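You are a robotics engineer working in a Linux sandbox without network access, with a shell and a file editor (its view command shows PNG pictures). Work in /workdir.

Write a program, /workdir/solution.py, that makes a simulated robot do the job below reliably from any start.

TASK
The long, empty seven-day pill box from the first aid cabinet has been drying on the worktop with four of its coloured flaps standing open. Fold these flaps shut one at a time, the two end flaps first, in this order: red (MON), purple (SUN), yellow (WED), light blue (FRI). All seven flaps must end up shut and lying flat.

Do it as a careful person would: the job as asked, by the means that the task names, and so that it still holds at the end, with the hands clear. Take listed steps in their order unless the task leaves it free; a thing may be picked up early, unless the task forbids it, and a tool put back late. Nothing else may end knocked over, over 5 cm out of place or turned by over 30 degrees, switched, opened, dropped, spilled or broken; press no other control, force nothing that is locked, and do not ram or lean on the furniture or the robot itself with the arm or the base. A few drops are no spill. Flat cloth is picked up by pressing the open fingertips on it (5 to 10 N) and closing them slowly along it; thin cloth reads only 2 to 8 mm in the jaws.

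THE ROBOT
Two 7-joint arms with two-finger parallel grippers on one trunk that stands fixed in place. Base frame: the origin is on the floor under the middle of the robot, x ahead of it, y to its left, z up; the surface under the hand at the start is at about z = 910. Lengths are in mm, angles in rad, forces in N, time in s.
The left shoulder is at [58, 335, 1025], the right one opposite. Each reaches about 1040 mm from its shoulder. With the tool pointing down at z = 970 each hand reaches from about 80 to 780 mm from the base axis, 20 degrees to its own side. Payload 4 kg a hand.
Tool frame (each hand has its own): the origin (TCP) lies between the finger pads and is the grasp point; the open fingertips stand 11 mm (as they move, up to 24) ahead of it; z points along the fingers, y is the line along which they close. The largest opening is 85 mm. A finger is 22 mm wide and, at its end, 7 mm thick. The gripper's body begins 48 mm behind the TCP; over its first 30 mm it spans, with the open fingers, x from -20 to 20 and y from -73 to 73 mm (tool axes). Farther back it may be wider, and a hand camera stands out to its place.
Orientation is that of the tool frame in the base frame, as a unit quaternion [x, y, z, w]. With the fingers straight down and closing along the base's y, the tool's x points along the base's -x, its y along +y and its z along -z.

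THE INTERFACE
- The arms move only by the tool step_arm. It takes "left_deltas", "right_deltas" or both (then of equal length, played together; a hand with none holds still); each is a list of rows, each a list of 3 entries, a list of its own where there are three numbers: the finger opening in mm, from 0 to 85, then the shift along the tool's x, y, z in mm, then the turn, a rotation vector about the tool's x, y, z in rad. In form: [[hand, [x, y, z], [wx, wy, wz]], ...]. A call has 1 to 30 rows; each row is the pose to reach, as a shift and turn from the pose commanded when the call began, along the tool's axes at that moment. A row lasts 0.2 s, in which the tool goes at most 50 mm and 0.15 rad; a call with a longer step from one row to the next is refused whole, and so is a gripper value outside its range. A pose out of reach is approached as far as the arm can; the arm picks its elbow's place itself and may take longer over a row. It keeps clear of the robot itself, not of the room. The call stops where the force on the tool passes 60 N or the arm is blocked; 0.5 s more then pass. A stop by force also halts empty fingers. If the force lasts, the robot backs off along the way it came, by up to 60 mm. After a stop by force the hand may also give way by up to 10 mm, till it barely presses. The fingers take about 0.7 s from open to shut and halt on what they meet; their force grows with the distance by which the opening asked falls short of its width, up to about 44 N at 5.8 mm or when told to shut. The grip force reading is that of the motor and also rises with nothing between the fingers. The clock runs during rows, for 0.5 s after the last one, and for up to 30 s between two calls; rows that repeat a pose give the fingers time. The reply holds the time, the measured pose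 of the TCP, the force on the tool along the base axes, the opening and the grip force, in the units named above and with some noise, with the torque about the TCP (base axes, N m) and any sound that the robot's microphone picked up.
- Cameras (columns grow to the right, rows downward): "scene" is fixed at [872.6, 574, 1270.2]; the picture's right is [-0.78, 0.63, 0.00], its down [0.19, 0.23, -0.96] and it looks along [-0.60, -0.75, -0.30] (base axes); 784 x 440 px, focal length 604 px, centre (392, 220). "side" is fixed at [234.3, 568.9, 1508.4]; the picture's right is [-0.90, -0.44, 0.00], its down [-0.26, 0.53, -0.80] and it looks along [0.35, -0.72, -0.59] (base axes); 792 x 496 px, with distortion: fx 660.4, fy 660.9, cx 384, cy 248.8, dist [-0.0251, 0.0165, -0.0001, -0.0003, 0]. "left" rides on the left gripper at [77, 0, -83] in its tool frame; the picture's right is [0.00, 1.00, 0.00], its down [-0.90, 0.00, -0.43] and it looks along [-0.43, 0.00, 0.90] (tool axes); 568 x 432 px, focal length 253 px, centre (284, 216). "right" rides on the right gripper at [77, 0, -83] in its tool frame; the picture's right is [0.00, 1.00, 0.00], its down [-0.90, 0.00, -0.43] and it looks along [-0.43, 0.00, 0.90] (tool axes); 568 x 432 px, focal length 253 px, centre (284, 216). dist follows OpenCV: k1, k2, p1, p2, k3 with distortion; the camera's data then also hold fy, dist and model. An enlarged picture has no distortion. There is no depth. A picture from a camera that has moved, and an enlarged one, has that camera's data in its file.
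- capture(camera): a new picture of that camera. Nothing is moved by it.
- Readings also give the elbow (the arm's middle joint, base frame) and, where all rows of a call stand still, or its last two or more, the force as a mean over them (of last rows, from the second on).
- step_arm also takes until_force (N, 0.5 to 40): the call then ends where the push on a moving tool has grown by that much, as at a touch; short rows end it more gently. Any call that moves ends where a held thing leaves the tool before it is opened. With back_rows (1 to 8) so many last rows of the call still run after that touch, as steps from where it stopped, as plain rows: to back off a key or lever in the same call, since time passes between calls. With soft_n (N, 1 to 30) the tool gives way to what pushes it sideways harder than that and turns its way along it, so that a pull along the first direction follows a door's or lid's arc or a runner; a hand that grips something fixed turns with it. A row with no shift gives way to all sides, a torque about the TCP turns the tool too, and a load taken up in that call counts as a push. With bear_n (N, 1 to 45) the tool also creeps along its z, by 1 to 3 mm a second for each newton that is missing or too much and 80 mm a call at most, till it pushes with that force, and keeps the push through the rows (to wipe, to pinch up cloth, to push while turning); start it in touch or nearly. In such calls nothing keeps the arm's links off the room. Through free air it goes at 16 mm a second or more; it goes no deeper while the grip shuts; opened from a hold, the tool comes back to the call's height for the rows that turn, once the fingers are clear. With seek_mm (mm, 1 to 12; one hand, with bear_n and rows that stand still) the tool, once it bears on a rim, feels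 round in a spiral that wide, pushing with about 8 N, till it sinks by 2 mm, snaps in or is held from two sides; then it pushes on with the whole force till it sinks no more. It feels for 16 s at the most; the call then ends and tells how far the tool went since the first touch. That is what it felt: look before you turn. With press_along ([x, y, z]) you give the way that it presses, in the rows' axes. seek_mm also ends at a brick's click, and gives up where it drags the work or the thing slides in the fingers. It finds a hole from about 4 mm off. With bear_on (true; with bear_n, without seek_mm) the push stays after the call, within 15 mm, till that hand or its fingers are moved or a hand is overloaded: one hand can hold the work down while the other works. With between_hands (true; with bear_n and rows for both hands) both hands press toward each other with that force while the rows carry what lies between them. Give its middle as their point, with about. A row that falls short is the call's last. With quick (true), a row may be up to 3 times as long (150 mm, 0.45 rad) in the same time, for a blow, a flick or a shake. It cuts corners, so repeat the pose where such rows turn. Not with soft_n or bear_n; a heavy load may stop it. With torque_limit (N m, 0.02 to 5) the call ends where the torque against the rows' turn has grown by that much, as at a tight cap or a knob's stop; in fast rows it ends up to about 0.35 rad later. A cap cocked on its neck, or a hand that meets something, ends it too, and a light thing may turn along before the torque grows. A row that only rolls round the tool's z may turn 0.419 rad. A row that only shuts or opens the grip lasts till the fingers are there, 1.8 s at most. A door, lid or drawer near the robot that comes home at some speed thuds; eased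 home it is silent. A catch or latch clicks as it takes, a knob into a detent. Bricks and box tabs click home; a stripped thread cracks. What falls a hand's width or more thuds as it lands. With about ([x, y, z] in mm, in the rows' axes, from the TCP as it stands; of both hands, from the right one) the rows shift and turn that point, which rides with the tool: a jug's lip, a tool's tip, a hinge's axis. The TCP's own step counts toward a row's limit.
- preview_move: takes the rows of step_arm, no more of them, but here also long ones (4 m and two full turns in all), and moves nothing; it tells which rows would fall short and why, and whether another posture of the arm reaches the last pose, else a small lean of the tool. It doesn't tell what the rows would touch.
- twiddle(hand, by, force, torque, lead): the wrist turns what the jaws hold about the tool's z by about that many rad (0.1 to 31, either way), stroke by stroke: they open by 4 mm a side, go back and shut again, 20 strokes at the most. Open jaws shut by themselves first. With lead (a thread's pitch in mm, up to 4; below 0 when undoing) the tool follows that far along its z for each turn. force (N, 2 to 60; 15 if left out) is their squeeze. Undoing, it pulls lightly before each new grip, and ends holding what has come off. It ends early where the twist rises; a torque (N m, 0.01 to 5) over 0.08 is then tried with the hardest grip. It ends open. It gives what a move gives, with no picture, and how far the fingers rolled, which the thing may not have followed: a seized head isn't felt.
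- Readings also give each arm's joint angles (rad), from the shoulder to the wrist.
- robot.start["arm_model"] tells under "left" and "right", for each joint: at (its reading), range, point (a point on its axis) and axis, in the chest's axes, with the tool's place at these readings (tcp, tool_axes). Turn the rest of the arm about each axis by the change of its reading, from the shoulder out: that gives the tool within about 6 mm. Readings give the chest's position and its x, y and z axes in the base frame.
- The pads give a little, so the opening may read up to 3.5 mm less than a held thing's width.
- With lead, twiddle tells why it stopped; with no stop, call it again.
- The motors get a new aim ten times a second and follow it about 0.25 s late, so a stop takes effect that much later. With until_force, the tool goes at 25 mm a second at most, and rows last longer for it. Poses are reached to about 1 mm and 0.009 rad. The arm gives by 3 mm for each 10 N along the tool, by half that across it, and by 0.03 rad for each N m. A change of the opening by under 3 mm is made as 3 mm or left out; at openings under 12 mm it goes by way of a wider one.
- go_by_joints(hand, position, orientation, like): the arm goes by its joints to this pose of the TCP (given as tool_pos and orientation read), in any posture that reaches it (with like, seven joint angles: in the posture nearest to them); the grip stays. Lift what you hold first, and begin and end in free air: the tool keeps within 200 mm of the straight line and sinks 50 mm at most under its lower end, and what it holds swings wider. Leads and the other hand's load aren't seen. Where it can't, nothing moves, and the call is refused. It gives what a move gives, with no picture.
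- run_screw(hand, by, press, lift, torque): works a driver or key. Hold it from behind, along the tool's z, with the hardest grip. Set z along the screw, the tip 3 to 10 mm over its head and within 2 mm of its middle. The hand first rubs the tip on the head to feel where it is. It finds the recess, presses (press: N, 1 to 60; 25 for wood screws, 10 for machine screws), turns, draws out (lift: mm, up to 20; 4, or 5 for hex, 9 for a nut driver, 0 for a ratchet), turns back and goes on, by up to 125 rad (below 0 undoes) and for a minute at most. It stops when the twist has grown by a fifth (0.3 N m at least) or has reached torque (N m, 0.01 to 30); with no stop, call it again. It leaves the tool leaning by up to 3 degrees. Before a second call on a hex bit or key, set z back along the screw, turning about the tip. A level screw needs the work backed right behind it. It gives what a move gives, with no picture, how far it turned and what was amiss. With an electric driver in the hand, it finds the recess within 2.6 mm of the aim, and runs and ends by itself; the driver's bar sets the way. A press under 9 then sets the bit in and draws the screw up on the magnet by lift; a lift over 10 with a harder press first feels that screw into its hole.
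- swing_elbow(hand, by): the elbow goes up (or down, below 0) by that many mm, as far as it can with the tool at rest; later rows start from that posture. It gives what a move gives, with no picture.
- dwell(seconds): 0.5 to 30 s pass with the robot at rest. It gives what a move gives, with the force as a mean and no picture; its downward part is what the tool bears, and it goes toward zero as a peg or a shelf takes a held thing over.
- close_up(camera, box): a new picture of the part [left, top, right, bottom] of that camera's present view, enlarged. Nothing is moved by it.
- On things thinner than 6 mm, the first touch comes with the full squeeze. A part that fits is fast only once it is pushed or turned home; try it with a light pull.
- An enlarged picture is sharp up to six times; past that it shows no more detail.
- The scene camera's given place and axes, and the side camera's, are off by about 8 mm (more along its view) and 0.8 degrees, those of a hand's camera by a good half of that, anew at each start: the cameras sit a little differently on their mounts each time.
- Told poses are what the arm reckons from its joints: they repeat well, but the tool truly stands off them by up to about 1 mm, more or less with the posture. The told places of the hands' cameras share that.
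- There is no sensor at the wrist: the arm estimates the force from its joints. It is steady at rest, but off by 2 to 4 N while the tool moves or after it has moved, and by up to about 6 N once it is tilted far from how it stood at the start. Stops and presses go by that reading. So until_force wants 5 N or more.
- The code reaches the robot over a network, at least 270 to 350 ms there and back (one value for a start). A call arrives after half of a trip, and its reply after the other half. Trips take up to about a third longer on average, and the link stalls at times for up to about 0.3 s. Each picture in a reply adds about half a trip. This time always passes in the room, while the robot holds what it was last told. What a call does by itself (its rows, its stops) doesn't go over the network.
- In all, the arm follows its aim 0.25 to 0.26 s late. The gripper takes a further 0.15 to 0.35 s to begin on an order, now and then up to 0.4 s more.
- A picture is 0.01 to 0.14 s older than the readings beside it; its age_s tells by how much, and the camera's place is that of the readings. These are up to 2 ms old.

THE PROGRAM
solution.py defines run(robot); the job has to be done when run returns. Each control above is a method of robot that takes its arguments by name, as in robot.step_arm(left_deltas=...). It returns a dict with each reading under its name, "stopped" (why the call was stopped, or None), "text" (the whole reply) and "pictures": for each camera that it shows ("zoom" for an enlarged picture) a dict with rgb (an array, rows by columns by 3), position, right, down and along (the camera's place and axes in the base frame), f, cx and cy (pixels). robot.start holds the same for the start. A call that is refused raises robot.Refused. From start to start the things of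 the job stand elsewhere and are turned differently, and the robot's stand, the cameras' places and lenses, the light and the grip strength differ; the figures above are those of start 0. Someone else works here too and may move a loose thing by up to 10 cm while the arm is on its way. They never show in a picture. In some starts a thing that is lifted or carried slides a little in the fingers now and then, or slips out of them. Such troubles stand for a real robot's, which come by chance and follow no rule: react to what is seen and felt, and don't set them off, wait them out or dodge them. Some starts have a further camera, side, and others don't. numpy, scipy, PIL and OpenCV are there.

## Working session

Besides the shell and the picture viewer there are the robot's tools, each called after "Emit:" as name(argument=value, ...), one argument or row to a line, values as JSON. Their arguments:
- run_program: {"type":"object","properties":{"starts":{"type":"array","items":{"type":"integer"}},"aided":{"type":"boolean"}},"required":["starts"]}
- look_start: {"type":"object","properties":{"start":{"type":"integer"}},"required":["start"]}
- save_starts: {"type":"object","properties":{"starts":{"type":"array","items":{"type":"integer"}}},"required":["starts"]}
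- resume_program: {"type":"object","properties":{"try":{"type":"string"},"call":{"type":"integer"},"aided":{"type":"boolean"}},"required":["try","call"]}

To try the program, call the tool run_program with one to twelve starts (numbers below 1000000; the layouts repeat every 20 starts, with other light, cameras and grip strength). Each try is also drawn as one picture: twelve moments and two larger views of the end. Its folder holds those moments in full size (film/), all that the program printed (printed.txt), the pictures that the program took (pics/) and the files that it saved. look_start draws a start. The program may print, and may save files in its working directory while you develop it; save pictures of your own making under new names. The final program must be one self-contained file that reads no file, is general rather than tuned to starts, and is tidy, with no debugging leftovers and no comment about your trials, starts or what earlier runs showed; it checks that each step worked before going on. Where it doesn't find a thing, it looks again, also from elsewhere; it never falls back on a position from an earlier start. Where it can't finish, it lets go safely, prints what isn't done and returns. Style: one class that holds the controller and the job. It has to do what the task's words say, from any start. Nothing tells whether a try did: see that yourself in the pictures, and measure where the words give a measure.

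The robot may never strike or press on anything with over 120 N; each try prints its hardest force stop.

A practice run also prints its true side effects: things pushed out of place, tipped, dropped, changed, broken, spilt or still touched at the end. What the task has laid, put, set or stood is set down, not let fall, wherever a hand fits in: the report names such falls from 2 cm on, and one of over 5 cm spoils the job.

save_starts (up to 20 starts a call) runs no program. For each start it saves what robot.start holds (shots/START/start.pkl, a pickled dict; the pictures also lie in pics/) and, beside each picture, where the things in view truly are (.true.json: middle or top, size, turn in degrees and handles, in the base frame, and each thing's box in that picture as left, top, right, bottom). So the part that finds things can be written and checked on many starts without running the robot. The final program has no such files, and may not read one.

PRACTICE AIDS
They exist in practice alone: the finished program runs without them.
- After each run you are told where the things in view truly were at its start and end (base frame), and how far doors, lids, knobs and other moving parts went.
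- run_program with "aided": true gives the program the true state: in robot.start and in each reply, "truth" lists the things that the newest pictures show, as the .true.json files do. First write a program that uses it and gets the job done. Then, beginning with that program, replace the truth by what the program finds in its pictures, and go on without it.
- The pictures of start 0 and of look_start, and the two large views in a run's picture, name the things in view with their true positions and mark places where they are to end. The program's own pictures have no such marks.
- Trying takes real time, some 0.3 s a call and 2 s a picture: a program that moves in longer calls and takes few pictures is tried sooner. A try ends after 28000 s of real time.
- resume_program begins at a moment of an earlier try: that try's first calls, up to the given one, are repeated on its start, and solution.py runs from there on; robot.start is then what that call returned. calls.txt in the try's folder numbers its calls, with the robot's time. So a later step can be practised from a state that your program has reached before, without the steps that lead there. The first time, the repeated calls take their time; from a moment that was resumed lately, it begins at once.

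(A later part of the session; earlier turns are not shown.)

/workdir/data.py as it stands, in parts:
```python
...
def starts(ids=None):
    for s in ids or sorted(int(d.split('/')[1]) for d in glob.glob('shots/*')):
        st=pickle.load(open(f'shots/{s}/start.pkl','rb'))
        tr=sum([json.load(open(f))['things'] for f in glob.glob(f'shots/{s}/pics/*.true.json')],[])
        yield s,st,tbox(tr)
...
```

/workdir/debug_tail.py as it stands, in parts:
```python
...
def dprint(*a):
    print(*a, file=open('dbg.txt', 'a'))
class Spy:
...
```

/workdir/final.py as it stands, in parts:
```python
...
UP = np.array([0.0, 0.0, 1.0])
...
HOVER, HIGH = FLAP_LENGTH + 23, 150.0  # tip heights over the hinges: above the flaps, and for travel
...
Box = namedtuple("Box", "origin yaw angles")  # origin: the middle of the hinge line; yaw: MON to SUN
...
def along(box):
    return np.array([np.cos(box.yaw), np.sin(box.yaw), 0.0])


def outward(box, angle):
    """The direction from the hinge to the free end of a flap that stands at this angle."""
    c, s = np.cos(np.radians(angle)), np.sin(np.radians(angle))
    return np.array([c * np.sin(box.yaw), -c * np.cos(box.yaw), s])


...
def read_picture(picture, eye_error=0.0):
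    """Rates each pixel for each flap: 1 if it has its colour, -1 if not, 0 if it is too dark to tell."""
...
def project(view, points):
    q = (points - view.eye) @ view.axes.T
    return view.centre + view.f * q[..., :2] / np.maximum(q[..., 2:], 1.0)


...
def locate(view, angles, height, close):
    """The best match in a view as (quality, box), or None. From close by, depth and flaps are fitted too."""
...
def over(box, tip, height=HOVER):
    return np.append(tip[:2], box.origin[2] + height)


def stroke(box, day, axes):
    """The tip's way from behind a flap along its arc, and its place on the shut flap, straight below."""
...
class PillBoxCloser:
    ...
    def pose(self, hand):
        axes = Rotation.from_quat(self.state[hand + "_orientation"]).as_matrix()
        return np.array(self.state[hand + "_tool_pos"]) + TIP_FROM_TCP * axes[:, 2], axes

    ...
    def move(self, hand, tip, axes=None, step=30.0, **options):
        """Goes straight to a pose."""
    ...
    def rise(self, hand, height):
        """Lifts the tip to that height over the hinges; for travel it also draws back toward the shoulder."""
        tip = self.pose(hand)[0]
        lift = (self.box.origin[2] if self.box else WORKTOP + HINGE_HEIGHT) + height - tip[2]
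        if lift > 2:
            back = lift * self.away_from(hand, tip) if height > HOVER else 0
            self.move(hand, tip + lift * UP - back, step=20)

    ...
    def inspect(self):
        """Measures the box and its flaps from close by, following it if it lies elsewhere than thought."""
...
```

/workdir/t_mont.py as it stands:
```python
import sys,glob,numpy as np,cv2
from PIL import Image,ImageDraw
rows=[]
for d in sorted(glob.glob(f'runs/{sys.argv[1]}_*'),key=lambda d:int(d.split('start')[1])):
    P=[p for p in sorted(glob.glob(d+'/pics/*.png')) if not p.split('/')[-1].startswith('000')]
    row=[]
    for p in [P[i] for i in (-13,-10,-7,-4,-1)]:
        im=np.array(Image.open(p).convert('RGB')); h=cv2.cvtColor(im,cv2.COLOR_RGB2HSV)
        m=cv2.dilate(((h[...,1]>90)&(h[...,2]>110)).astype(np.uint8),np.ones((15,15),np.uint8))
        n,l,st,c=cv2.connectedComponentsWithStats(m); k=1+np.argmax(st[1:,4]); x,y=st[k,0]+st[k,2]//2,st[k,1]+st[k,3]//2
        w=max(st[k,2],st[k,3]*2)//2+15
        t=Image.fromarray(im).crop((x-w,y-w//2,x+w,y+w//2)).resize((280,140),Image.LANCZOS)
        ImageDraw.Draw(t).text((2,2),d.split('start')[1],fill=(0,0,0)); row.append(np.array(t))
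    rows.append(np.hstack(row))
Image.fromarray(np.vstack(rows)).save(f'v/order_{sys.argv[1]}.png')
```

View /workdir/v/order_011.png

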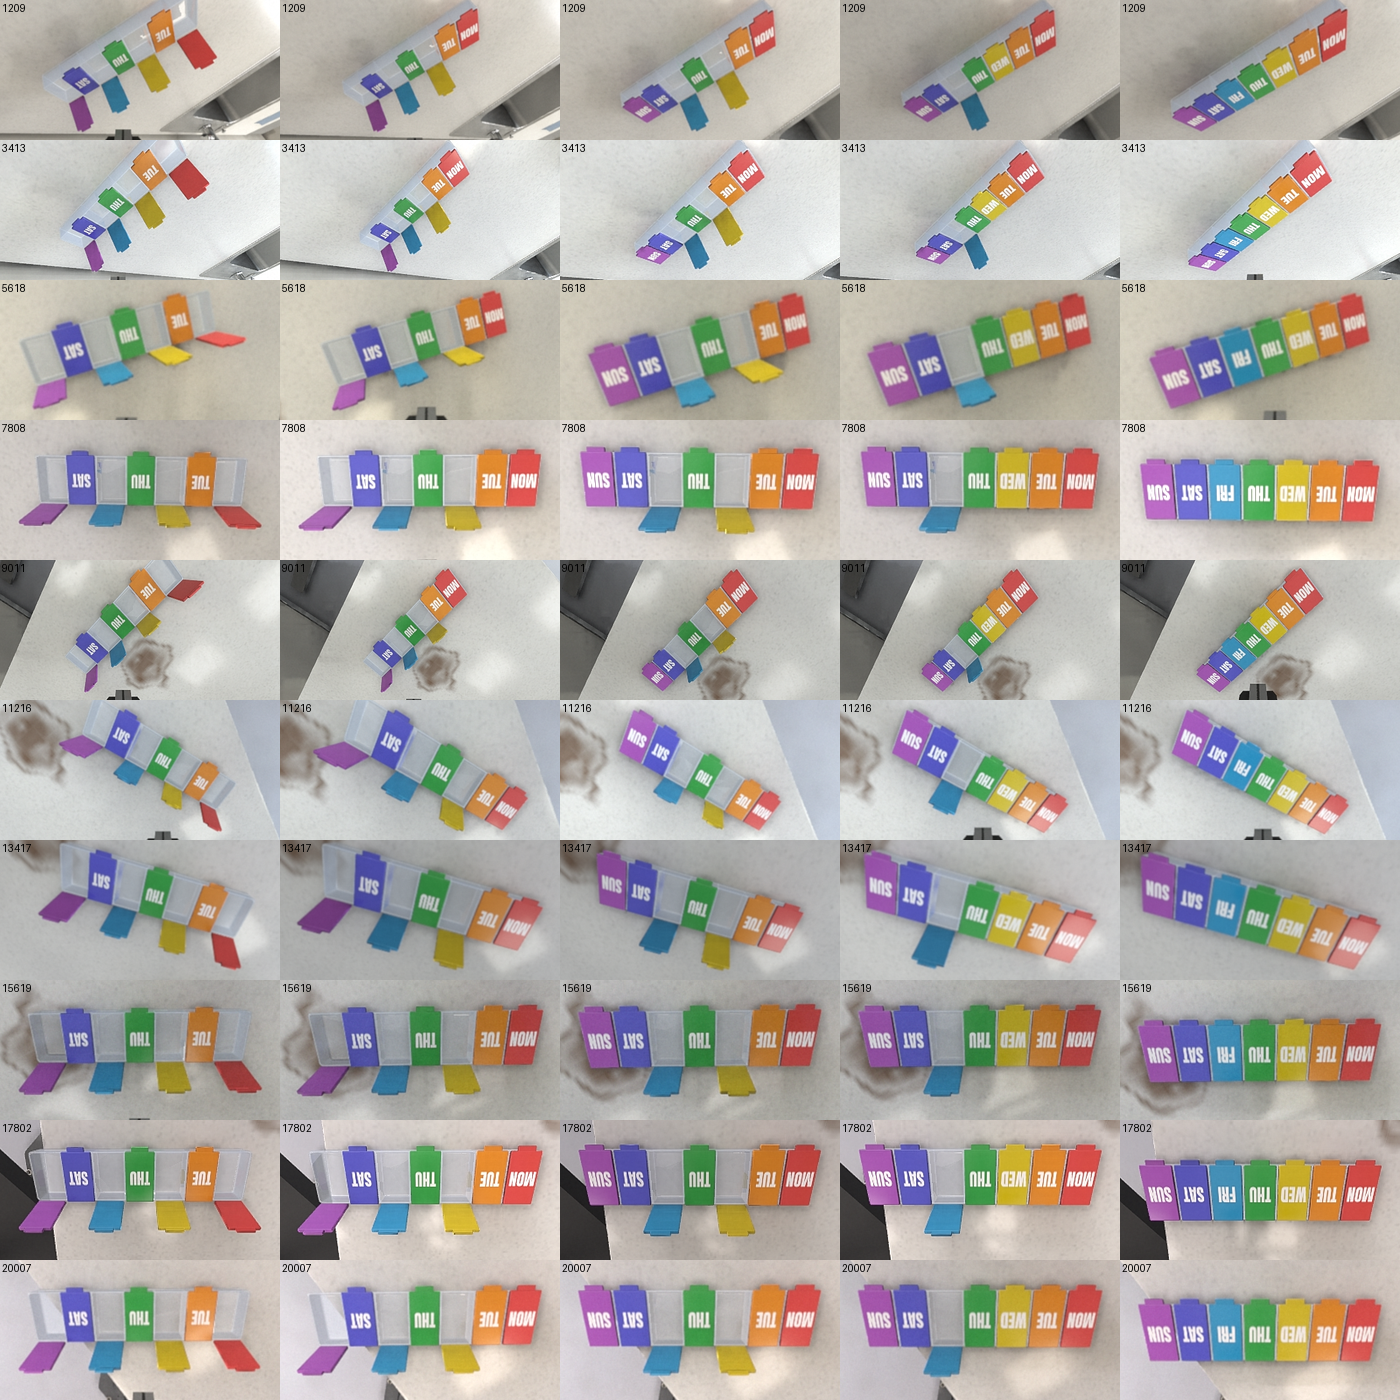

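```bash
cd /workdir && cat > t_edge.py <<'E'
# top-down rectified views of the worktop plane, with the true footprint and the press points
from data import *
import final as F, cv2
from PIL import Image
tiles=[]
for s,run in ((102,'009_start102'),(107,'009_start107'),(112,'010_start112'),(114,'010_start114')):
    _,st,b=next(starts([s])); box=F.Box(b.origin,b.yaw,(100.,0,100.,0,100.,0,100.))
    pic=pickle.load(open(f'runs/{run}/caps.pkl','rb'))[-1][0]
    v=F.read_picture(pic); q,seen=F.locate(v,(0,)*7,933,True)
    v=F.read_picture(pic,seen.origin-box.origin)
    a,f=F.along(box),F.outward(box,0); S=3
    U,W=np.meshgrid((np.arange(110*S))/S+30,(np.arange(130*S))/S-45)
    for sign in (1,):
        P=box.origin+sign*U[...,None]*a+W[...,None]*f; P[...,2]=910
        px=F.project(v,P).astype(np.float32); im=cv2.remap(pic['rgb'],px[...,0],px[...,1],cv2.INTER_CUBIC)
        T=lambda u,w:(int((u-30)*S),int((w+45)*S))
        cv2.rectangle(im,T(-92,0),T(92,42),(0,255,0),1); cv2.circle(im,T(78,25.3),4,(255,0,0),-1)
        cv2.rectangle(im,T(71.5,15.3),T(84.5,35.3),(255,0,0),1); cv2.putText(im,str(s),(5,20),0,.6,(255,255,0),2)
        tiles.append(im)
Image.fromarray(np.hstack(tiles)).save('v/edge.png')
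E
python3 t_edge.py
```

```text
(no output)
```

View /workdir/v/edge.png

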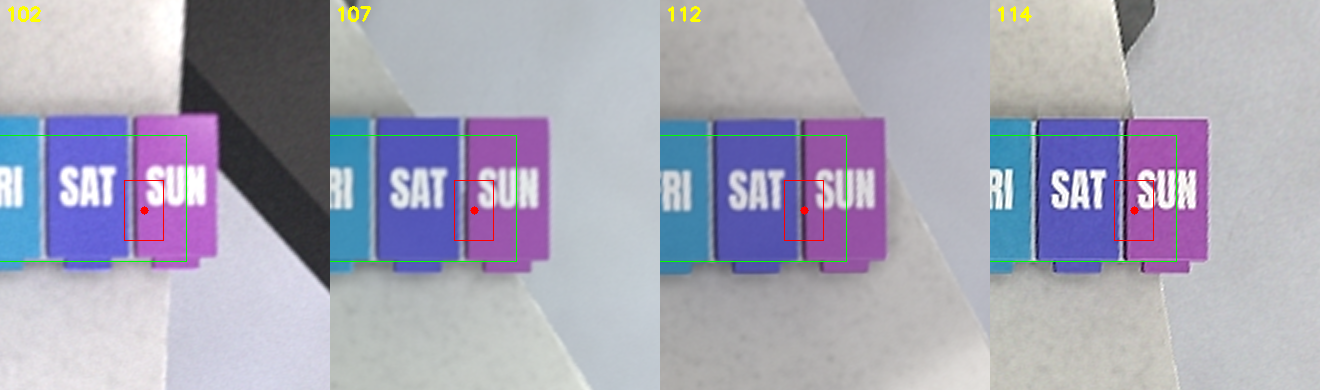

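```bash
cd /workdir && cat > hack2_tail.py <<'E'


class Edge(Dbg):
    def fold(s, day, force):
        if day != 6: return super().fold(day, force)
        for off in (0, 4, 8, 12):
            arc, pressed = stroke(s.box, day, s.axes); d = off * along(s.box)
            if off == 0: super().fold(day, force)
            s.move(s.hand, over(s.box, pressed + d), s.axes); s.move(s.hand, pressed + d + 12 * UP, s.axes)
            s.move(s.hand, pressed + d - 14 * UP, s.axes, step=1.6, until_force=force)
            s.robot.capture(camera='scene'); s.robot.capture(camera='side')
            zs = sorted({tuple(t['pivot']) for t in s.robot.truth if t['name'] == 'flip'})
            dprint('OFF', off, 'tip dz %.1f' % (s.pose(s.hand)[0][2] - pressed[2]), 'hinge z', [z[2] for z in zs])
            s.rise(s.hand, HOVER); s.inspect()
        return True
def run(robot):
    spy = Spy(robot); j = Edge(spy); j.run()
E
cat final.py debug_tail.py hack2_tail.py > solution.py
```

```text
(no output)
```

Emit:
run_program(
  starts=[107],
  aided=true,
)

```text
start 107: the program ran to its end; ended at 166 s after 98 calls; force stops 0; side effects: none; picture: runs/012_start107/film.png
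truly, at the start (base frame, mm): flip middle [511.0, 40.0, 955.0], turned to 100.0 degrees (shut 0.0, open 125.0); flip middle [477.0, 192.0, 955.0], turned to 100.0 degrees (shut 0.0, open 125.0); flip middle [500.0, 91.0, 955.0], turned to 100.0 degrees (shut 0.0, open 125.0); flip middle [488.0, 141.0, 955.0], turned to 100.0 degrees (shut 0.0, open 125.0); flip middle [509.0, 172.0, 934.0], turned to -0.0 degrees (shut 0.0, open 125.0); flip middle [520.0, 122.0, 934.0], turned to -0.0 degrees (shut 0.0, open 125.0); flip middle [531.0, 71.0, 934.0], turned to -0.0 degrees (shut 0.0, open 125.0); pill box middle [519.0, 122.0, 921.0], turned 103.0 degrees; sponge middle [728.0, 120.0, 926.0]
truly, at the end (base frame, mm): flip middle [537.0, 46.0, 934.0], turned to -0.0 degrees (shut 0.0, open 125.0); flip middle [504.0, 198.0, 934.0], turned to -0.0 degrees (shut 0.0, open 125.0); flip middle [526.0, 97.0, 934.0], turned to -0.0 degrees (shut 0.0, open 125.0); flip middle [515.0, 147.0, 934.0], turned to -0.0 degrees (shut 0.0, open 125.0); flip middle [510.0, 173.0, 934.0], turned to -0.0 degrees (shut 0.0, open 125.0); flip middle [521.0, 122.0, 934.0], turned to -0.0 degrees (shut 0.0, open 125.0); pill box middle [520.0, 122.0, 921.0], turned 102.0 degrees; flip middle [532.0, 71.0, 934.0], turned to -0.0 degrees (shut 0.0, open 125.0); sponge middle [728.0, 120.0, 926.0]
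truly, parts that move: flip turns from 0 (shut) to 125 (open) degrees: 100 at the start, -0 to 100 on the way, -0 at the end; flip turns from 0 (shut) to 125 (open) degrees: 100 at the start, 100 to 100 on the way, 100 at the end; flip turns from 0 (shut) to 125 (open) degrees: 100 at the start, 100 to 100 on the way, 100 at the end; flip turns from 0 (shut) to 125 (open) degrees: 100 at the start, 100 to 100 on the way, 100 at the end; flip turns from 0 (shut) to 125 (open) degrees: -0 at the start, -0 to -0 on the way, -0 at the end; flip turns from 0 (shut) to 125 (open) degrees: -0 at the start, -0 to -0 on the way, -0 at the end; flip turns from 0 (shut) to 125 (open) degrees: -0 at the start, -0 to -0 on the way, -0 at the end; top drawer slides from 0 (shut) to 475 (open) mm: 0 at the start, 0 to 0 on the way, 0 at the end
MON is shut
SUN is shut
WED is shut
FRI is shut
All seven flaps are shut and lie flat.
```

```bash
cd /workdir && cp final.py solution.py; grep -E "OFF|measure" runs/012_start107/dbg.txt | cut -c1-150 | tail -14
```

```text
  t32 measure (('err', [0.3, 1.4, 10.8]), 102.8, (100, 0, 100, 0, 100, 0, 100))
  t35 measure (('err', [3.7, -0.4, 10.3]), 102.9, (100, 0, 100, 0, 100, 0, 100))
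  t55 measure (('err', [1.1, 0.1, 1.5]), 102.9, (0, 0, 100, 0, 100, 0, 100))
OFF 0 tip dz -0.6 hinge z [933.0, 933.0, 933.0, 933.0, 933.0, 933.0, 933.0]
  t83 measure (('err', [0.8, 0.3, 1.5]), 102.5, (0, 0, 100, 0, 100, 0, 0))
OFF 4 tip dz -0.5 hinge z [933.0, 933.0, 933.0, 933.0, 933.0, 933.0, 933.0]
  t95 measure (('err', [1.0, 0.2, 1.5]), 102.5, (0, 0, 100, 0, 100, 0, 0))
OFF 8 tip dz -0.6 hinge z [933.0, 933.0, 933.0, 933.0, 933.0, 933.0, 933.0]
  t108 measure (('err', [1.1, -0.0, 1.7]), 102.5, (0, 0, 100, 0, 100, 0, 0))
OFF 12 tip dz -0.8 hinge z [933.0, 933.0, 933.0, 933.0, 933.0, 933.0, 933.0]
  t120 measure (('err', [1.0, -0.0, 1.7]), 102.5, (0, 0, 100, 0, 100, 0, 0))
  t122 measure (('err', [0.9, 0.1, 1.5]), 102.4, (0, 0, 100, 0, 100, 0, 0))
  t142 measure (('err', [1.1, 0.2, 1.5]), 102.4, (0, 0, 0, 0, 100, 0, 0))
  t162 measure (('err', [1.1, 0.0, 1.5]), 102.4, (0, 0, 0, 0, 0, 0, 0))
```

```bash
cd /workdir && md5sum solution.py final.py runs/011_start1209/solution.py
```

```text
8f9fa513d386a78d6182b684785e7c70  solution.py
8f9fa513d386a78d6182b684785e7c70  final.py
8f9fa513d386a78d6182b684785e7c70  runs/011_start1209/solution.py
```

Emit:
run_program(
  starts=[314160,271821,141423,577204,693145,862806,918270,402912,735594,168035],
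  aided=false,
)

```text
start 314160: the program ran to its end; ended at 115 s after 62 calls; force stops 0; side effects: none; picture: runs/013_start314160/film.png
truly, at the start (base frame, mm): flip middle [601.0, 40.0, 955.0], turned to 100.0 degrees (shut 0.0, open 125.0); flip middle [515.0, 170.0, 955.0], turned to 100.0 degrees (shut 0.0, open 125.0); flip middle [572.0, 84.0, 955.0], turned to 100.0 degrees (shut 0.0, open 125.0); flip middle [544.0, 127.0, 955.0], turned to 100.0 degrees (shut 0.0, open 125.0); flip middle [551.0, 163.0, 934.0], turned to -0.0 degrees (shut 0.0, open 125.0); flip middle [609.0, 77.0, 934.0], turned to -0.0 degrees (shut 0.0, open 125.0); flip middle [580.0, 120.0, 934.0], turned to -0.0 degrees (shut 0.0, open 125.0); pill box middle [579.0, 119.0, 921.0], turned 124.0 degrees; top drawer middle [661.0, 5.0, 787.0], slid to 0.0 (shut 0.0, open 475.0)
truly, at the end (base frame, mm): flip middle [624.0, 56.0, 934.0], turned to -0.0 degrees (shut 0.0, open 125.0); flip middle [538.0, 186.0, 934.0], turned to -0.0 degrees (shut 0.0, open 125.0); flip middle [595.0, 99.0, 934.0], turned to -0.0 degrees (shut 0.0, open 125.0); flip middle [566.0, 142.0, 934.0], turned to 0.0 degrees (shut 0.0, open 125.0); flip middle [552.0, 164.0, 934.0], turned to -0.0 degrees (shut 0.0, open 125.0); flip middle [581.0, 121.0, 934.0], turned to -0.0 degrees (shut 0.0, open 125.0); pill box middle [580.0, 120.0, 921.0], turned 124.0 degrees; flip middle [610.0, 77.0, 934.0], turned to -0.0 degrees (shut 0.0, open 125.0); sponge middle [764.0, 155.0, 926.0]
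truly, parts that move: flip turns from 0 (shut) to 125 (open) degrees: 100 at the start, 100 to 100 on the way, 100 at the end; flip turns from 0 (shut) to 125 (open) degrees: 100 at the start, 100 to 100 on the way, 100 at the end; flip turns from 0 (shut) to 125 (open) degrees: 100 at the start, 100 to 100 on the way, 100 at the end; flip turns from 0 (shut) to 125 (open) degrees: 100 at the start, 100 to 100 on the way, 100 at the end; flip turns from 0 (shut) to 125 (open) degrees: -0 at the start, -0 to -0 on the way, -0 at the end; flip turns from 0 (shut) to 125 (open) degrees: -0 at the start, -0 to -0 on the way, -0 at the end; flip turns from 0 (shut) to 125 (open) degrees: -0 at the start, -0 to -0 on the way, -0 at the end; top drawer slides from 0 (shut) to 475 (open) mm: 0 at the start, 0 to 0 on the way, 0 at the end
MON is shut
SUN is shut
WED is shut
FRI is shut
All seven flaps are shut and lie flat.

start 271821: the program ran to its end; ended at 111 s after 62 calls; force stops 0; side effects: none; picture: runs/013_start271821/film.png
truly, at the start (base frame, mm): flip middle [525.0, 41.0, 955.0], turned to 100.0 degrees (shut 0.0, open 125.0); flip middle [372.0, 9.0, 955.0], turned to 100.0 degrees (shut 0.0, open 125.0); flip middle [474.0, 30.0, 955.0], turned to 100.0 degrees (shut 0.0, open 125.0); flip middle [423.0, 20.0, 955.0], turned to 100.0 degrees (shut 0.0, open 125.0); flip middle [392.0, 40.0, 934.0], turned to -0.0 degrees (shut 0.0, open 125.0); flip middle [443.0, 51.0, 934.0], turned to -0.0 degrees (shut 0.0, open 125.0); pill box middle [443.0, 50.0, 921.0], turned -168.0 degrees; flip middle [494.0, 62.0, 934.0], turned to -0.0 degrees (shut 0.0, open 125.0); top drawer middle [626.0, -30.0, 787.0], slid to 0.0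 (shut 0.0, open 475.0); sponge middle [728.0, 120.0, 926.0]
truly, at the end (base frame, mm): flip middle [519.0, 68.0, 934.0], turned to -0.0 degrees (shut 0.0, open 125.0); flip middle [367.0, 36.0, 934.0], turned to -0.0 degrees (shut 0.0, open 125.0); flip middle [469.0, 57.0, 934.0], turned to -0.0 degrees (shut 0.0, open 125.0); flip middle [418.0, 46.0, 934.0], turned to -0.0 degrees (shut 0.0, open 125.0); flip middle [392.0, 41.0, 934.0], turned to -0.0 degrees (shut 0.0, open 125.0); flip middle [443.0, 52.0, 934.0], turned to -0.0 degrees (shut 0.0, open 125.0); pill box middle [443.0, 51.0, 921.0], turned -168.0 degrees; flip middle [494.0, 62.0, 934.0], turned to -0.0 degrees (shut 0.0, open 125.0); top drawer middle [626.0, -30.0, 787.0], slid to 0.0 (shut 0.0, open 475.0)
truly, parts that move: flip turns from 0 (shut) to 125 (open) degrees: 100 at the start, 100 to 100 on the way, 100 at the end; flip turns from 0 (shut) to 125 (open) degrees: 100 at the start, -0 to 100 on the way, -0 at the end; flip turns from 0 (shut) to 125 (open) degrees: 100 at the start, -0 to 100 on the way, -0 at the end; flip turns from 0 (shut) to 125 (open) degrees: 100 at the start, 100 to 100 on the way, 100 at the end; flip turns from 0 (shut) to 125 (open) degrees: -0 at the start, -0 to -0 on the way, -0 at the end; flip turns from 0 (shut) to 125 (open) degrees: -0 at the start, -0 to -0 on the way, -0 at the end; flip turns from 0 (shut) to 125 (open) degrees: -0 at the start, -0 to -0 on the way, -0 at the end; top drawer slides from 0 (shut) to 475 (open) mm: 0 at the start, 0 to 0 on the way, 0 at the end
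MON is shut
SUN is shut
WED is shut
FRI is shut
All seven flaps are shut and lie flat.

start 141423: the program ran to its end; ended at 113 s after 62 calls; force stops 0; side effects: none; picture: runs/013_start141423/film.png
truly, at the start (base frame, mm): flip middle [377.0, 58.0, 955.0], turned to 100.0 degrees (shut 0.0, open 125.0); flip middle [493.0, -47.0, 955.0], turned to 100.0 degrees (shut 0.0, open 125.0); flip middle [416.0, 23.0, 955.0], turned to 100.0 degrees (shut 0.0, open 125.0); flip middle [454.0, -12.0, 955.0], turned to 100.0 degrees (shut 0.0, open 125.0); flip middle [379.0, 21.0, 934.0], turned to -0.0 degrees (shut 0.0, open 125.0); flip middle [417.0, -14.0, 934.0], turned to -0.0 degrees (shut 0.0, open 125.0); pill box middle [418.0, -14.0, 921.0], turned -42.0 degrees; flip middle [456.0, -49.0, 934.0], turned to -0.0 degrees (shut 0.0, open 125.0); sponge middle [728.0, 120.0, 926.0]
truly, at the end (base frame, mm): flip middle [359.0, 37.0, 934.0], turned to -0.0 degrees (shut 0.0, open 125.0); flip middle [475.0, -67.0, 934.0], turned to -0.0 degrees (shut 0.0, open 125.0); flip middle [398.0, 3.0, 934.0], turned to -0.0 degrees (shut 0.0, open 125.0); flip middle [436.0, -32.0, 934.0], turned to -0.0 degrees (shut 0.0, open 125.0); flip middle [378.0, 20.0, 934.0], turned to -0.0 degrees (shut 0.0, open 125.0); flip middle [417.0, -15.0, 934.0], turned to -0.0 degrees (shut 0.0, open 125.0); pill box middle [418.0, -14.0, 921.0], turned -42.0 degrees; flip middle [456.0, -49.0, 934.0], turned to -0.0 degrees (shut 0.0, open 125.0); sponge middle [728.0, 120.0, 926.0]
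truly, parts that move: flip turns from 0 (shut) to 125 (open) degrees: 100 at the start, -0 to 100 on the way, -0 at the end; flip turns from 0 (shut) to 125 (open) degrees: 100 at the start, -0 to 100 on the way, -0 at the end; flip turns from 0 (shut) to 125 (open) degrees: 100 at the start, 100 to 100 on the way, 100 at the end; flip turns from 0 (shut) to 125 (open) degrees: 100 at the start, 100 to 100 on the way, 100 at the end; flip turns from 0 (shut) to 125 (open) degrees: -0 at the start, -0 to -0 on the way, -0 at the end; flip turns from 0 (shut) to 125 (open) degrees: -0 at the start, -0 to -0 on the way, -0 at the end; flip turns from 0 (shut) to 125 (open) degrees: -0 at the start, -0 to -0 on the way, -0 at the end; top drawer slides from 0 (shut) to 475 (open) mm: 0 at the start, 0 to 0 on the way, 0 at the end
MON is shut
SUN is shut
WED is shut
FRI is shut
All seven flaps are shut and lie flat.

start 577204: the program ran to its end; ended at 117 s after 62 calls; force stops 0; side effects: none; picture: runs/013_start577204/film.png
truly, at the start (base frame, mm): flip middle [600.0, -138.0, 955.0], turned to 100.0 degrees (shut 0.0, open 125.0); flip middle [576.0, 16.0, 955.0], turned to 100.0 degrees (shut 0.0, open 125.0); flip middle [592.0, -87.0, 955.0], turned to 100.0 degrees (shut 0.0, open 125.0); flip middle [584.0, -36.0, 955.0], turned to 100.0 degrees (shut 0.0, open 125.0); flip middle [606.0, -6.0, 934.0], turned to -0.0 degrees (shut 0.0, open 125.0); flip middle [614.0, -57.0, 934.0], turned to -0.0 degrees (shut 0.0, open 125.0); pill box middle [613.0, -57.0, 921.0], turned 99.0 degrees; flip middle [622.0, -109.0, 934.0], turned to -0.0 degrees (shut 0.0, open 125.0); sponge middle [764.0, 155.0, 926.0]; top drawer middle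 [661.0, 5.0, 787.0], slid to 0.0 (shut 0.0, open 475.0)
truly, at the end (base frame, mm): flip middle [628.0, -134.0, 934.0], turned to -0.0 degrees (shut 0.0, open 125.0); flip middle [603.0, 20.0, 934.0], turned to -0.0 degrees (shut 0.0, open 125.0); flip middle [620.0, -83.0, 934.0], turned to -0.0 degrees (shut 0.0, open 125.0); flip middle [612.0, -31.0, 934.0], turned to -0.0 degrees (shut 0.0, open 125.0); flip middle [624.0, -108.0, 934.0], turned to -0.0 degrees (shut 0.0, open 125.0); flip middle [616.0, -57.0, 934.0], turned to -0.0 degrees (shut 0.0, open 125.0); flip middle [608.0, -6.0, 934.0], turned to -0.0 degrees (shut 0.0, open 125.0); pill box middle [615.0, -57.0, 921.0], turned 99.0 degrees; top drawer middle [661.0, 5.0, 787.0], slid to 0.0 (shut 0.0, open 475.0); sponge middle [764.0, 155.0, 926.0]
truly, parts that move: flip turns from 0 (shut) to 125 (open) degrees: 100 at the start, 100 to 100 on the way, 100 at the end; flip turns from 0 (shut) to 125 (open) degrees: 100 at the start, 100 to 100 on the way, 100 at the end; flip turns from 0 (shut) to 125 (open) degrees: 100 at the start, 100 to 100 on the way, 100 at the end; flip turns from 0 (shut) to 125 (open) degrees: 100 at the start, 100 to 100 on the way, 100 at the end; flip turns from 0 (shut) to 125 (open) degrees: -0 at the start, -0 to -0 on the way, -0 at the end; flip turns from 0 (shut) to 125 (open) degrees: -0 at the start, -0 to -0 on the way, -0 at the end; flip turns from 0 (shut) to 125 (open) degrees: -0 at the start, -0 to -0 on the way, -0 at the end; top drawer slides from 0 (shut) to 475 (open) mm: 0 at the start, 0 to 0 on the way, 0 at the end
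MON is shut
SUN is shut
WED is shut
FRI is shut
All seven flaps are shut and lie flat.

start 693145: the program ran to its end; ended at 123 s after 62 calls; force stops 0; side effects: none; picture: runs/013_start693145/film.png
truly, at the start (base frame, mm): flip middle [448.0, 5.0, 955.0], turned to 100.0 degrees (shut 0.0, open 125.0); flip middle [601.0, -24.0, 955.0], turned to 100.0 degrees (shut 0.0, open 125.0); flip middle [499.0, -5.0, 955.0], turned to 100.0 degrees (shut 0.0, open 125.0); flip middle [550.0, -15.0, 955.0], turned to 100.0 degrees (shut 0.0, open 125.0); flip middle [468.0, -26.0, 934.0], turned to -0.0 degrees (shut 0.0, open 125.0); flip middle [520.0, -36.0, 934.0], turned to -0.0 degrees (shut 0.0, open 125.0); pill box middle [520.0, -35.0, 921.0], turned -11.0 degrees; flip middle [571.0, -45.0, 934.0], turned to -0.0 degrees (shut 0.0, open 125.0); sponge middle [764.0, 85.0, 926.0]
truly, at the end (base frame, mm): flip middle [443.0, -22.0, 934.0], turned to -0.0 degrees (shut 0.0, open 125.0); flip middle [596.0, -51.0, 934.0], turned to -0.0 degrees (shut 0.0, open 125.0); flip middle [494.0, -32.0, 934.0], turned to -0.0 degrees (shut 0.0, open 125.0); flip middle [545.0, -41.0, 934.0], turned to -0.0 degrees (shut 0.0, open 125.0); flip middle [468.0, -27.0, 934.0], turned to -0.0 degrees (shut 0.0, open 125.0); flip middle [519.0, -36.0, 934.0], turned to -0.0 degrees (shut 0.0, open 125.0); pill box middle [520.0, -36.0, 921.0], turned -11.0 degrees; flip middle [571.0, -46.0, 934.0], turned to -0.0 degrees (shut 0.0, open 125.0); sponge middle [764.0, 85.0, 926.0]; top drawer middle [661.0, -65.0, 787.0], slid to 0.0 (shut 0.0, open 475.0)
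truly, parts that move: flip turns from 0 (shut) to 125 (open) degrees: 100 at the start, 100 to 100 on the way, 100 at the end; flip turns from 0 (shut) to 125 (open) degrees: 100 at the start, 100 to 100 on the way, 100 at the end; flip turns from 0 (shut) to 125 (open) degrees: 100 at the start, 100 to 100 on the way, 100 at the end; flip turns from 0 (shut) to 125 (open) degrees: 100 at the start, 100 to 100 on the way, 100 at the end; flip turns from 0 (shut) to 125 (open) degrees: -0 at the start, -0 to -0 on the way, -0 at the end; flip turns from 0 (shut) to 125 (open) degrees: -0 at the start, -0 to -0 on the way, -0 at the end; flip turns from 0 (shut) to 125 (open) degrees: -0 at the start, -0 to -0 on the way, -0 at the end; top drawer slides from 0 (shut) to 475 (open) mm: 0 at the start, 0 to 0 on the way, 0 at the end
MON is shut
SUN is shut
WED is shut
FRI is shut
All seven flaps are shut and lie flat.

start 862806: the program ran to its end; ended at 108 s after 62 calls; force stops 0; side effects: none; picture: runs/013_start862806/film.png
truly, at the start (base frame, mm): flip middle [606.0, -20.0, 955.0], turned to 100.0 degrees (shut 0.0, open 125.0); flip middle [450.0, -23.0, 955.0], turned to 100.0 degrees (shut 0.0, open 125.0); flip middle [554.0, -21.0, 955.0], turned to 100.0 degrees (shut 0.0, open 125.0); flip middle [502.0, -22.0, 955.0], turned to 100.0 degrees (shut 0.0, open 125.0); flip middle [475.0, 4.0, 934.0], turned to -0.0 degrees (shut 0.0, open 125.0); flip middle [527.0, 5.0, 934.0], turned to -0.0 degrees (shut 0.0, open 125.0); pill box middle [528.0, 4.0, 921.0], turned -179.0 degrees; flip middle [579.0, 6.0, 934.0], turned to -0.0 degrees (shut 0.0, open 125.0)
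truly, at the end (base frame, mm): flip middle [606.0, 8.0, 934.0], turned to -0.0 degrees (shut 0.0, open 125.0); flip middle [450.0, 5.0, 934.0], turned to -0.0 degrees (shut 0.0, open 125.0); flip middle [554.0, 7.0, 934.0], turned to -0.0 degrees (shut 0.0, open 125.0); flip middle [502.0, 6.0, 934.0], turned to -0.0 degrees (shut 0.0, open 125.0); flip middle [476.0, 5.0, 934.0], turned to -0.0 degrees (shut 0.0, open 125.0); flip middle [528.0, 6.0, 934.0], turned to -0.0 degrees (shut 0.0, open 125.0); pill box middle [528.0, 5.0, 921.0], turned -179.0 degrees; flip middle [580.0, 7.0, 934.0], turned to -0.0 degrees (shut 0.0, open 125.0); top drawer middle [626.0, -30.0, 787.0], slid to 0.0 (shut 0.0, open 475.0); sponge middle [728.0, 120.0, 926.0]
truly, parts that move: flip turns from 0 (shut) to 125 (open) degrees: 100 at the start, 100 to 100 on the way, 100 at the end; flip turns from 0 (shut) to 125 (open) degrees: 100 at the start, 100 to 100 on the way, 100 at the end; flip turns from 0 (shut) to 125 (open) degrees: 100 at the start, 100 to 100 on the way, 100 at the end; flip turns from 0 (shut) to 125 (open) degrees: 100 at the start, 100 to 100 on the way, 100 at the end; flip turns from 0 (shut) to 125 (open) degrees: -0 at the start, -0 to -0 on the way, -0 at the end; flip turns from 0 (shut) to 125 (open) degrees: -0 at the start, -0 to -0 on the way, -0 at the end; flip turns from 0 (shut) to 125 (open) degrees: -0 at the start, -0 to -0 on the way, -0 at the end; top drawer slides from 0 (shut) to 475 (open) mm: 0 at the start, 0 to 0 on the way, 0 at the end
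MON is shut
SUN is shut
WED is shut
FRI is shut
All seven flaps are shut and lie flat.

start 918270: the program ran to its end; ended at 114 s after 62 calls; force stops 0; side effects: none; picture: runs/013_start918270/film.png
truly, at the start (base frame, mm): flip middle [672.0, -147.0, 955.0], turned to 100.0 degrees (shut 0.0, open 125.0); flip middle [551.0, -246.0, 955.0], turned to 100.0 degrees (shut 0.0, open 125.0); flip middle [632.0, -180.0, 955.0], turned to 100.0 degrees (shut 0.0, open 125.0); flip middle [591.0, -213.0, 955.0], turned to 100.0 degrees (shut 0.0, open 125.0); flip middle [635.0, -143.0, 934.0], turned to -0.0 degrees (shut 0.0, open 125.0); flip middle [595.0, -176.0, 934.0], turned to -0.0 degrees (shut 0.0, open 125.0); pill box middle [595.0, -177.0, 921.0], turned -141.0 degrees; sponge middle [728.0, 120.0, 926.0]; flip middle [555.0, -209.0, 934.0], turned to -0.0 degrees (shut 0.0, open 125.0)
truly, at the end (base frame, mm): flip middle [654.0, -126.0, 934.0], turned to -0.0 degrees (shut 0.0, open 125.0); flip middle [534.0, -225.0, 934.0], turned to -0.0 degrees (shut 0.0, open 125.0); flip middle [614.0, -159.0, 934.0], turned to -0.0 degrees (shut 0.0, open 125.0); flip middle [574.0, -192.0, 934.0], turned to -0.0 degrees (shut 0.0, open 125.0); flip middle [554.0, -208.0, 934.0], turned to -0.0 degrees (shut 0.0, open 125.0); flip middle [594.0, -175.0, 934.0], turned to -0.0 degrees (shut 0.0, open 125.0); pill box middle [595.0, -176.0, 921.0], turned -140.0 degrees; flip middle [634.0, -142.0, 934.0], turned to -0.0 degrees (shut 0.0, open 125.0)
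truly, parts that move: flip turns from 0 (shut) to 125 (open) degrees: 100 at the start, 100 to 100 on the way, 100 at the end; flip turns from 0 (shut) to 125 (open) degrees: 100 at the start, 100 to 100 on the way, 100 at the end; flip turns from 0 (shut) to 125 (open) degrees: 100 at the start, 100 to 100 on the way, 100 at the end; flip turns from 0 (shut) to 125 (open) degrees: 100 at the start, 100 to 100 on the way, 100 at the end; flip turns from 0 (shut) to 125 (open) degrees: -0 at the start, -0 to -0 on the way, -0 at the end; flip turns from 0 (shut) to 125 (open) degrees: -0 at the start, -0 to -0 on the way, -0 at the end; flip turns from 0 (shut) to 125 (open) degrees: -0 at the start, -0 to -0 on the way, -0 at the end; flip turns from 0 (shut) to 125 (open) degrees: 26.6 at the start, -0 to 26.6 on the way, -0 at the end
MON is shut
SUN is shut
WED is shut
FRI is shut
All seven flaps are shut and lie flat.

start 402912: the program ran to its end; ended at 118 s after 62 calls; force stops 0; side effects: none; picture: runs/013_start402912/film.png
truly, at the start (base frame, mm): flip middle [543.0, -56.0, 955.0], turned to 100.0 degrees (shut 0.0, open 125.0); flip middle [498.0, 93.0, 955.0], turned to 100.0 degrees (shut 0.0, open 125.0); flip middle [528.0, -6.0, 955.0], turned to 100.0 degrees (shut 0.0, open 125.0); flip middle [513.0, 44.0, 955.0], turned to 100.0 degrees (shut 0.0, open 125.0); flip middle [531.0, 76.0, 934.0], turned to -0.0 degrees (shut 0.0, open 125.0); flip middle [546.0, 26.0, 934.0], turned to -0.0 degrees (shut 0.0, open 125.0); pill box middle [545.0, 26.0, 921.0], turned 107.0 degrees; flip middle [561.0, -23.0, 934.0], turned to -0.0 degrees (shut 0.0, open 125.0); sponge middle [728.0, 49.0, 926.0]; top drawer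 middle [626.0, -101.0, 787.0], slid to 0.0 (shut 0.0, open 475.0)
truly, at the end (base frame, mm): flip middle [570.0, -48.0, 934.0], turned to -0.0 degrees (shut 0.0, open 125.0); flip middle [525.0, 101.0, 934.0], turned to -0.0 degrees (shut 0.0, open 125.0); flip middle [555.0, 2.0, 934.0], turned to -0.0 degrees (shut 0.0, open 125.0); flip middle [540.0, 51.0, 934.0], turned to -0.0 degrees (shut 0.0, open 125.0); flip middle [532.0, 76.0, 934.0], turned to -0.0 degrees (shut 0.0, open 125.0); flip middle [547.0, 26.0, 934.0], turned to -0.0 degrees (shut 0.0, open 125.0); pill box middle [546.0, 26.0, 921.0], turned 107.0 degrees; flip middle [562.0, -23.0, 934.0], turned to -0.0 degrees (shut 0.0, open 125.0); sponge middle [728.0, 49.0, 926.0]
truly, parts that move: flip turns from 0 (shut) to 125 (open) degrees: 100 at the start, -0 to 100 on the way, -0 at the end; flip turns from 0 (shut) to 125 (open) degrees: 100 at the start, -0 to 100 on the way, -0 at the end; flip turns from 0 (shut) to 125 (open) degrees: 100 at the start, 29.6 to 100 on the way, 29.6 at the end; flip turns from 0 (shut) to 125 (open) degrees: 100 at the start, 100 to 100 on the way, 100 at the end; flip turns from 0 (shut) to 125 (open) degrees: -0 at the start, -0 to -0 on the way, -0 at the end; flip turns from 0 (shut) to 125 (open) degrees: -0 at the start, -0 to -0 on the way, -0 at the end; flip turns from 0 (shut) to 125 (open) degrees: -0 at the start, -0 to -0 on the way, -0 at the end; top drawer slides from 0 (shut) to 475 (open) mm: 0 at the start, 0 to 0 on the way, 0 at the end
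MON is shut
SUN is shut
WED is shut
FRI is shut
All seven flaps are shut and lie flat.

start 735594: the program ran to its end; ended at 127 s after 62 calls; force stops 0; side effects: none; picture: runs/013_start735594/film.png
truly, at the start (base frame, mm): flip middle [534.0, 9.0, 955.0], turned to 100.0 degrees (shut 0.0, open 125.0); flip middle [444.0, 136.0, 955.0], turned to 100.0 degrees (shut 0.0, open 125.0); flip middle [504.0, 51.0, 955.0], turned to 100.0 degrees (shut 0.0, open 125.0); flip middle [474.0, 93.0, 955.0], turned to 100.0 degrees (shut 0.0, open 125.0); flip middle [541.0, 45.0, 934.0], turned to -0.0 degrees (shut 0.0, open 125.0); flip middle [511.0, 87.0, 934.0], turned to -0.0 degrees (shut 0.0, open 125.0); flip middle [481.0, 130.0, 934.0], turned to -0.0 degrees (shut 0.0, open 125.0); pill box middle [510.0, 87.0, 921.0], turned 125.0 degrees
truly, at the end (base frame, mm): flip middle [556.0, 24.0, 934.0], turned to -0.0 degrees (shut 0.0, open 125.0); flip middle [466.0, 152.0, 934.0], turned to -0.0 degrees (shut 0.0, open 125.0); flip middle [526.0, 67.0, 934.0], turned to -0.0 degrees (shut 0.0, open 125.0); flip middle [496.0, 109.0, 934.0], turned to -0.0 degrees (shut 0.0, open 125.0); flip middle [481.0, 130.0, 934.0], turned to -0.0 degrees (shut 0.0, open 125.0); flip middle [511.0, 88.0, 934.0], turned to -0.0 degrees (shut 0.0, open 125.0); pill box middle [510.0, 87.0, 921.0], turned 125.0 degrees; flip middle [541.0, 45.0, 934.0], turned to -0.0 degrees (shut 0.0, open 125.0); sponge middle [728.0, 120.0, 926.0]
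truly, parts that move: flip turns from 0 (shut) to 125 (open) degrees: 100 at the start, -0 to 100 on the way, -0 at the end; flip turns from 0 (shut) to 125 (open) degrees: 100 at the start, 100 to 100 on the way, 100 at the end; flip turns from 0 (shut) to 125 (open) degrees: 100 at the start, -0 to 100 on the way, -0 at the end; flip turns from 0 (shut) to 125 (open) degrees: 100 at the start, -0 to 100 on the way, -0 at the end; flip turns from 0 (shut) to 125 (open) degrees: -0 at the start, -0 to -0 on the way, -0 at the end; flip turns from 0 (shut) to 125 (open) degrees: -0 at the start, -0 to -0 on the way, -0 at the end; flip turns from 0 (shut) to 125 (open) degrees: -0 at the start, -0 to -0 on the way, -0 at the end; top drawer slides from 0 (shut) to 475 (open) mm: 0 at the start, 0 to 0 on the way, 0 at the end
MON is shut
SUN is shut
WED is shut
FRI is shut
All seven flaps are shut and lie flat.

start 168035: the program ran to its end; ended at 109 s after 62 calls; force stops 0; side effects: none; picture: runs/013_start168035/film.png
truly, at the start (base frame, mm): flip middle [433.0, 38.0, 955.0], turned to 100.0 degrees (shut 0.0, open 125.0); flip middle [587.0, 11.0, 955.0], turned to 100.0 degrees (shut 0.0, open 125.0); flip middle [484.0, 29.0, 955.0], turned to 100.0 degrees (shut 0.0, open 125.0); flip middle [536.0, 20.0, 955.0], turned to 100.0 degrees (shut 0.0, open 125.0); flip middle [454.0, 7.0, 934.0], turned to -0.0 degrees (shut 0.0, open 125.0); flip middle [505.0, -2.0, 934.0], turned to -0.0 degrees (shut 0.0, open 125.0); pill box middle [506.0, -1.0, 921.0], turned -10.0 degrees; flip middle [557.0, -11.0, 934.0], turned to -0.0 degrees (shut 0.0, open 125.0); sponge middle [728.0, 120.0, 926.0]
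truly, at the end (base frame, mm): flip middle [429.0, 11.0, 934.0], turned to -0.0 degrees (shut 0.0, open 125.0); flip middle [582.0, -17.0, 934.0], turned to -0.0 degrees (shut 0.0, open 125.0); flip middle [480.0, 2.0, 934.0], turned to -0.0 degrees (shut 0.0, open 125.0); flip middle [531.0, -7.0, 934.0], turned to -0.0 degrees (shut 0.0, open 125.0); flip middle [454.0, 6.0, 934.0], turned to -0.0 degrees (shut 0.0, open 125.0); flip middle [505.0, -3.0, 934.0], turned to -0.0 degrees (shut 0.0, open 125.0); pill box middle [506.0, -2.0, 921.0], turned -10.0 degrees; flip middle [557.0, -12.0, 934.0], turned to -0.0 degrees (shut 0.0, open 125.0); sponge middle [728.0, 120.0, 926.0]; top drawer middle [626.0, -30.0, 787.0], slid to 0.0 (shut 0.0, open 475.0)
truly, parts that move: flip turns from 0 (shut) to 125 (open) degrees: 100 at the start, 100 to 100 on the way, 100 at the end; flip turns from 0 (shut) to 125 (open) degrees: 100 at the start, 100 to 100 on the way, 100 at the end; flip turns from 0 (shut) to 125 (open) degrees: 100 at the start, 100 to 100 on the way, 100 at the end; flip turns from 0 (shut) to 125 (open) degrees: 100 at the start, 100 to 100 on the way, 100 at the end; flip turns from 0 (shut) to 125 (open) degrees: -0 at the start, -0 to -0 on the way, -0 at the end; flip turns from 0 (shut) to 125 (open) degrees: -0 at the start, -0 to -0 on the way, -0 at the end; flip turns from 0 (shut) to 125 (open) degrees: -0 at the start, -0 to -0 on the way, -0 at the end; top drawer slides from 0 (shut) to 475 (open) mm: 0 at the start, 0 to 0 on the way, 0 at the end
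MON is shut
SUN is shut
WED is shut
FRI is shut
All seven flaps are shut and lie flat.
```

```bash
cd /workdir && python3 t_mont.py 013 && md5sum solution.py runs/013_start402912/solution.py && grep -cE "open\(|pickle|truth|dprint" solution.py; grep -c "^class " solution.py
```

```text
8f9fa513d386a78d6182b684785e7c70  solution.py
8f9fa513d386a78d6182b684785e7c70  runs/013_start402912/solution.py
0
1
```

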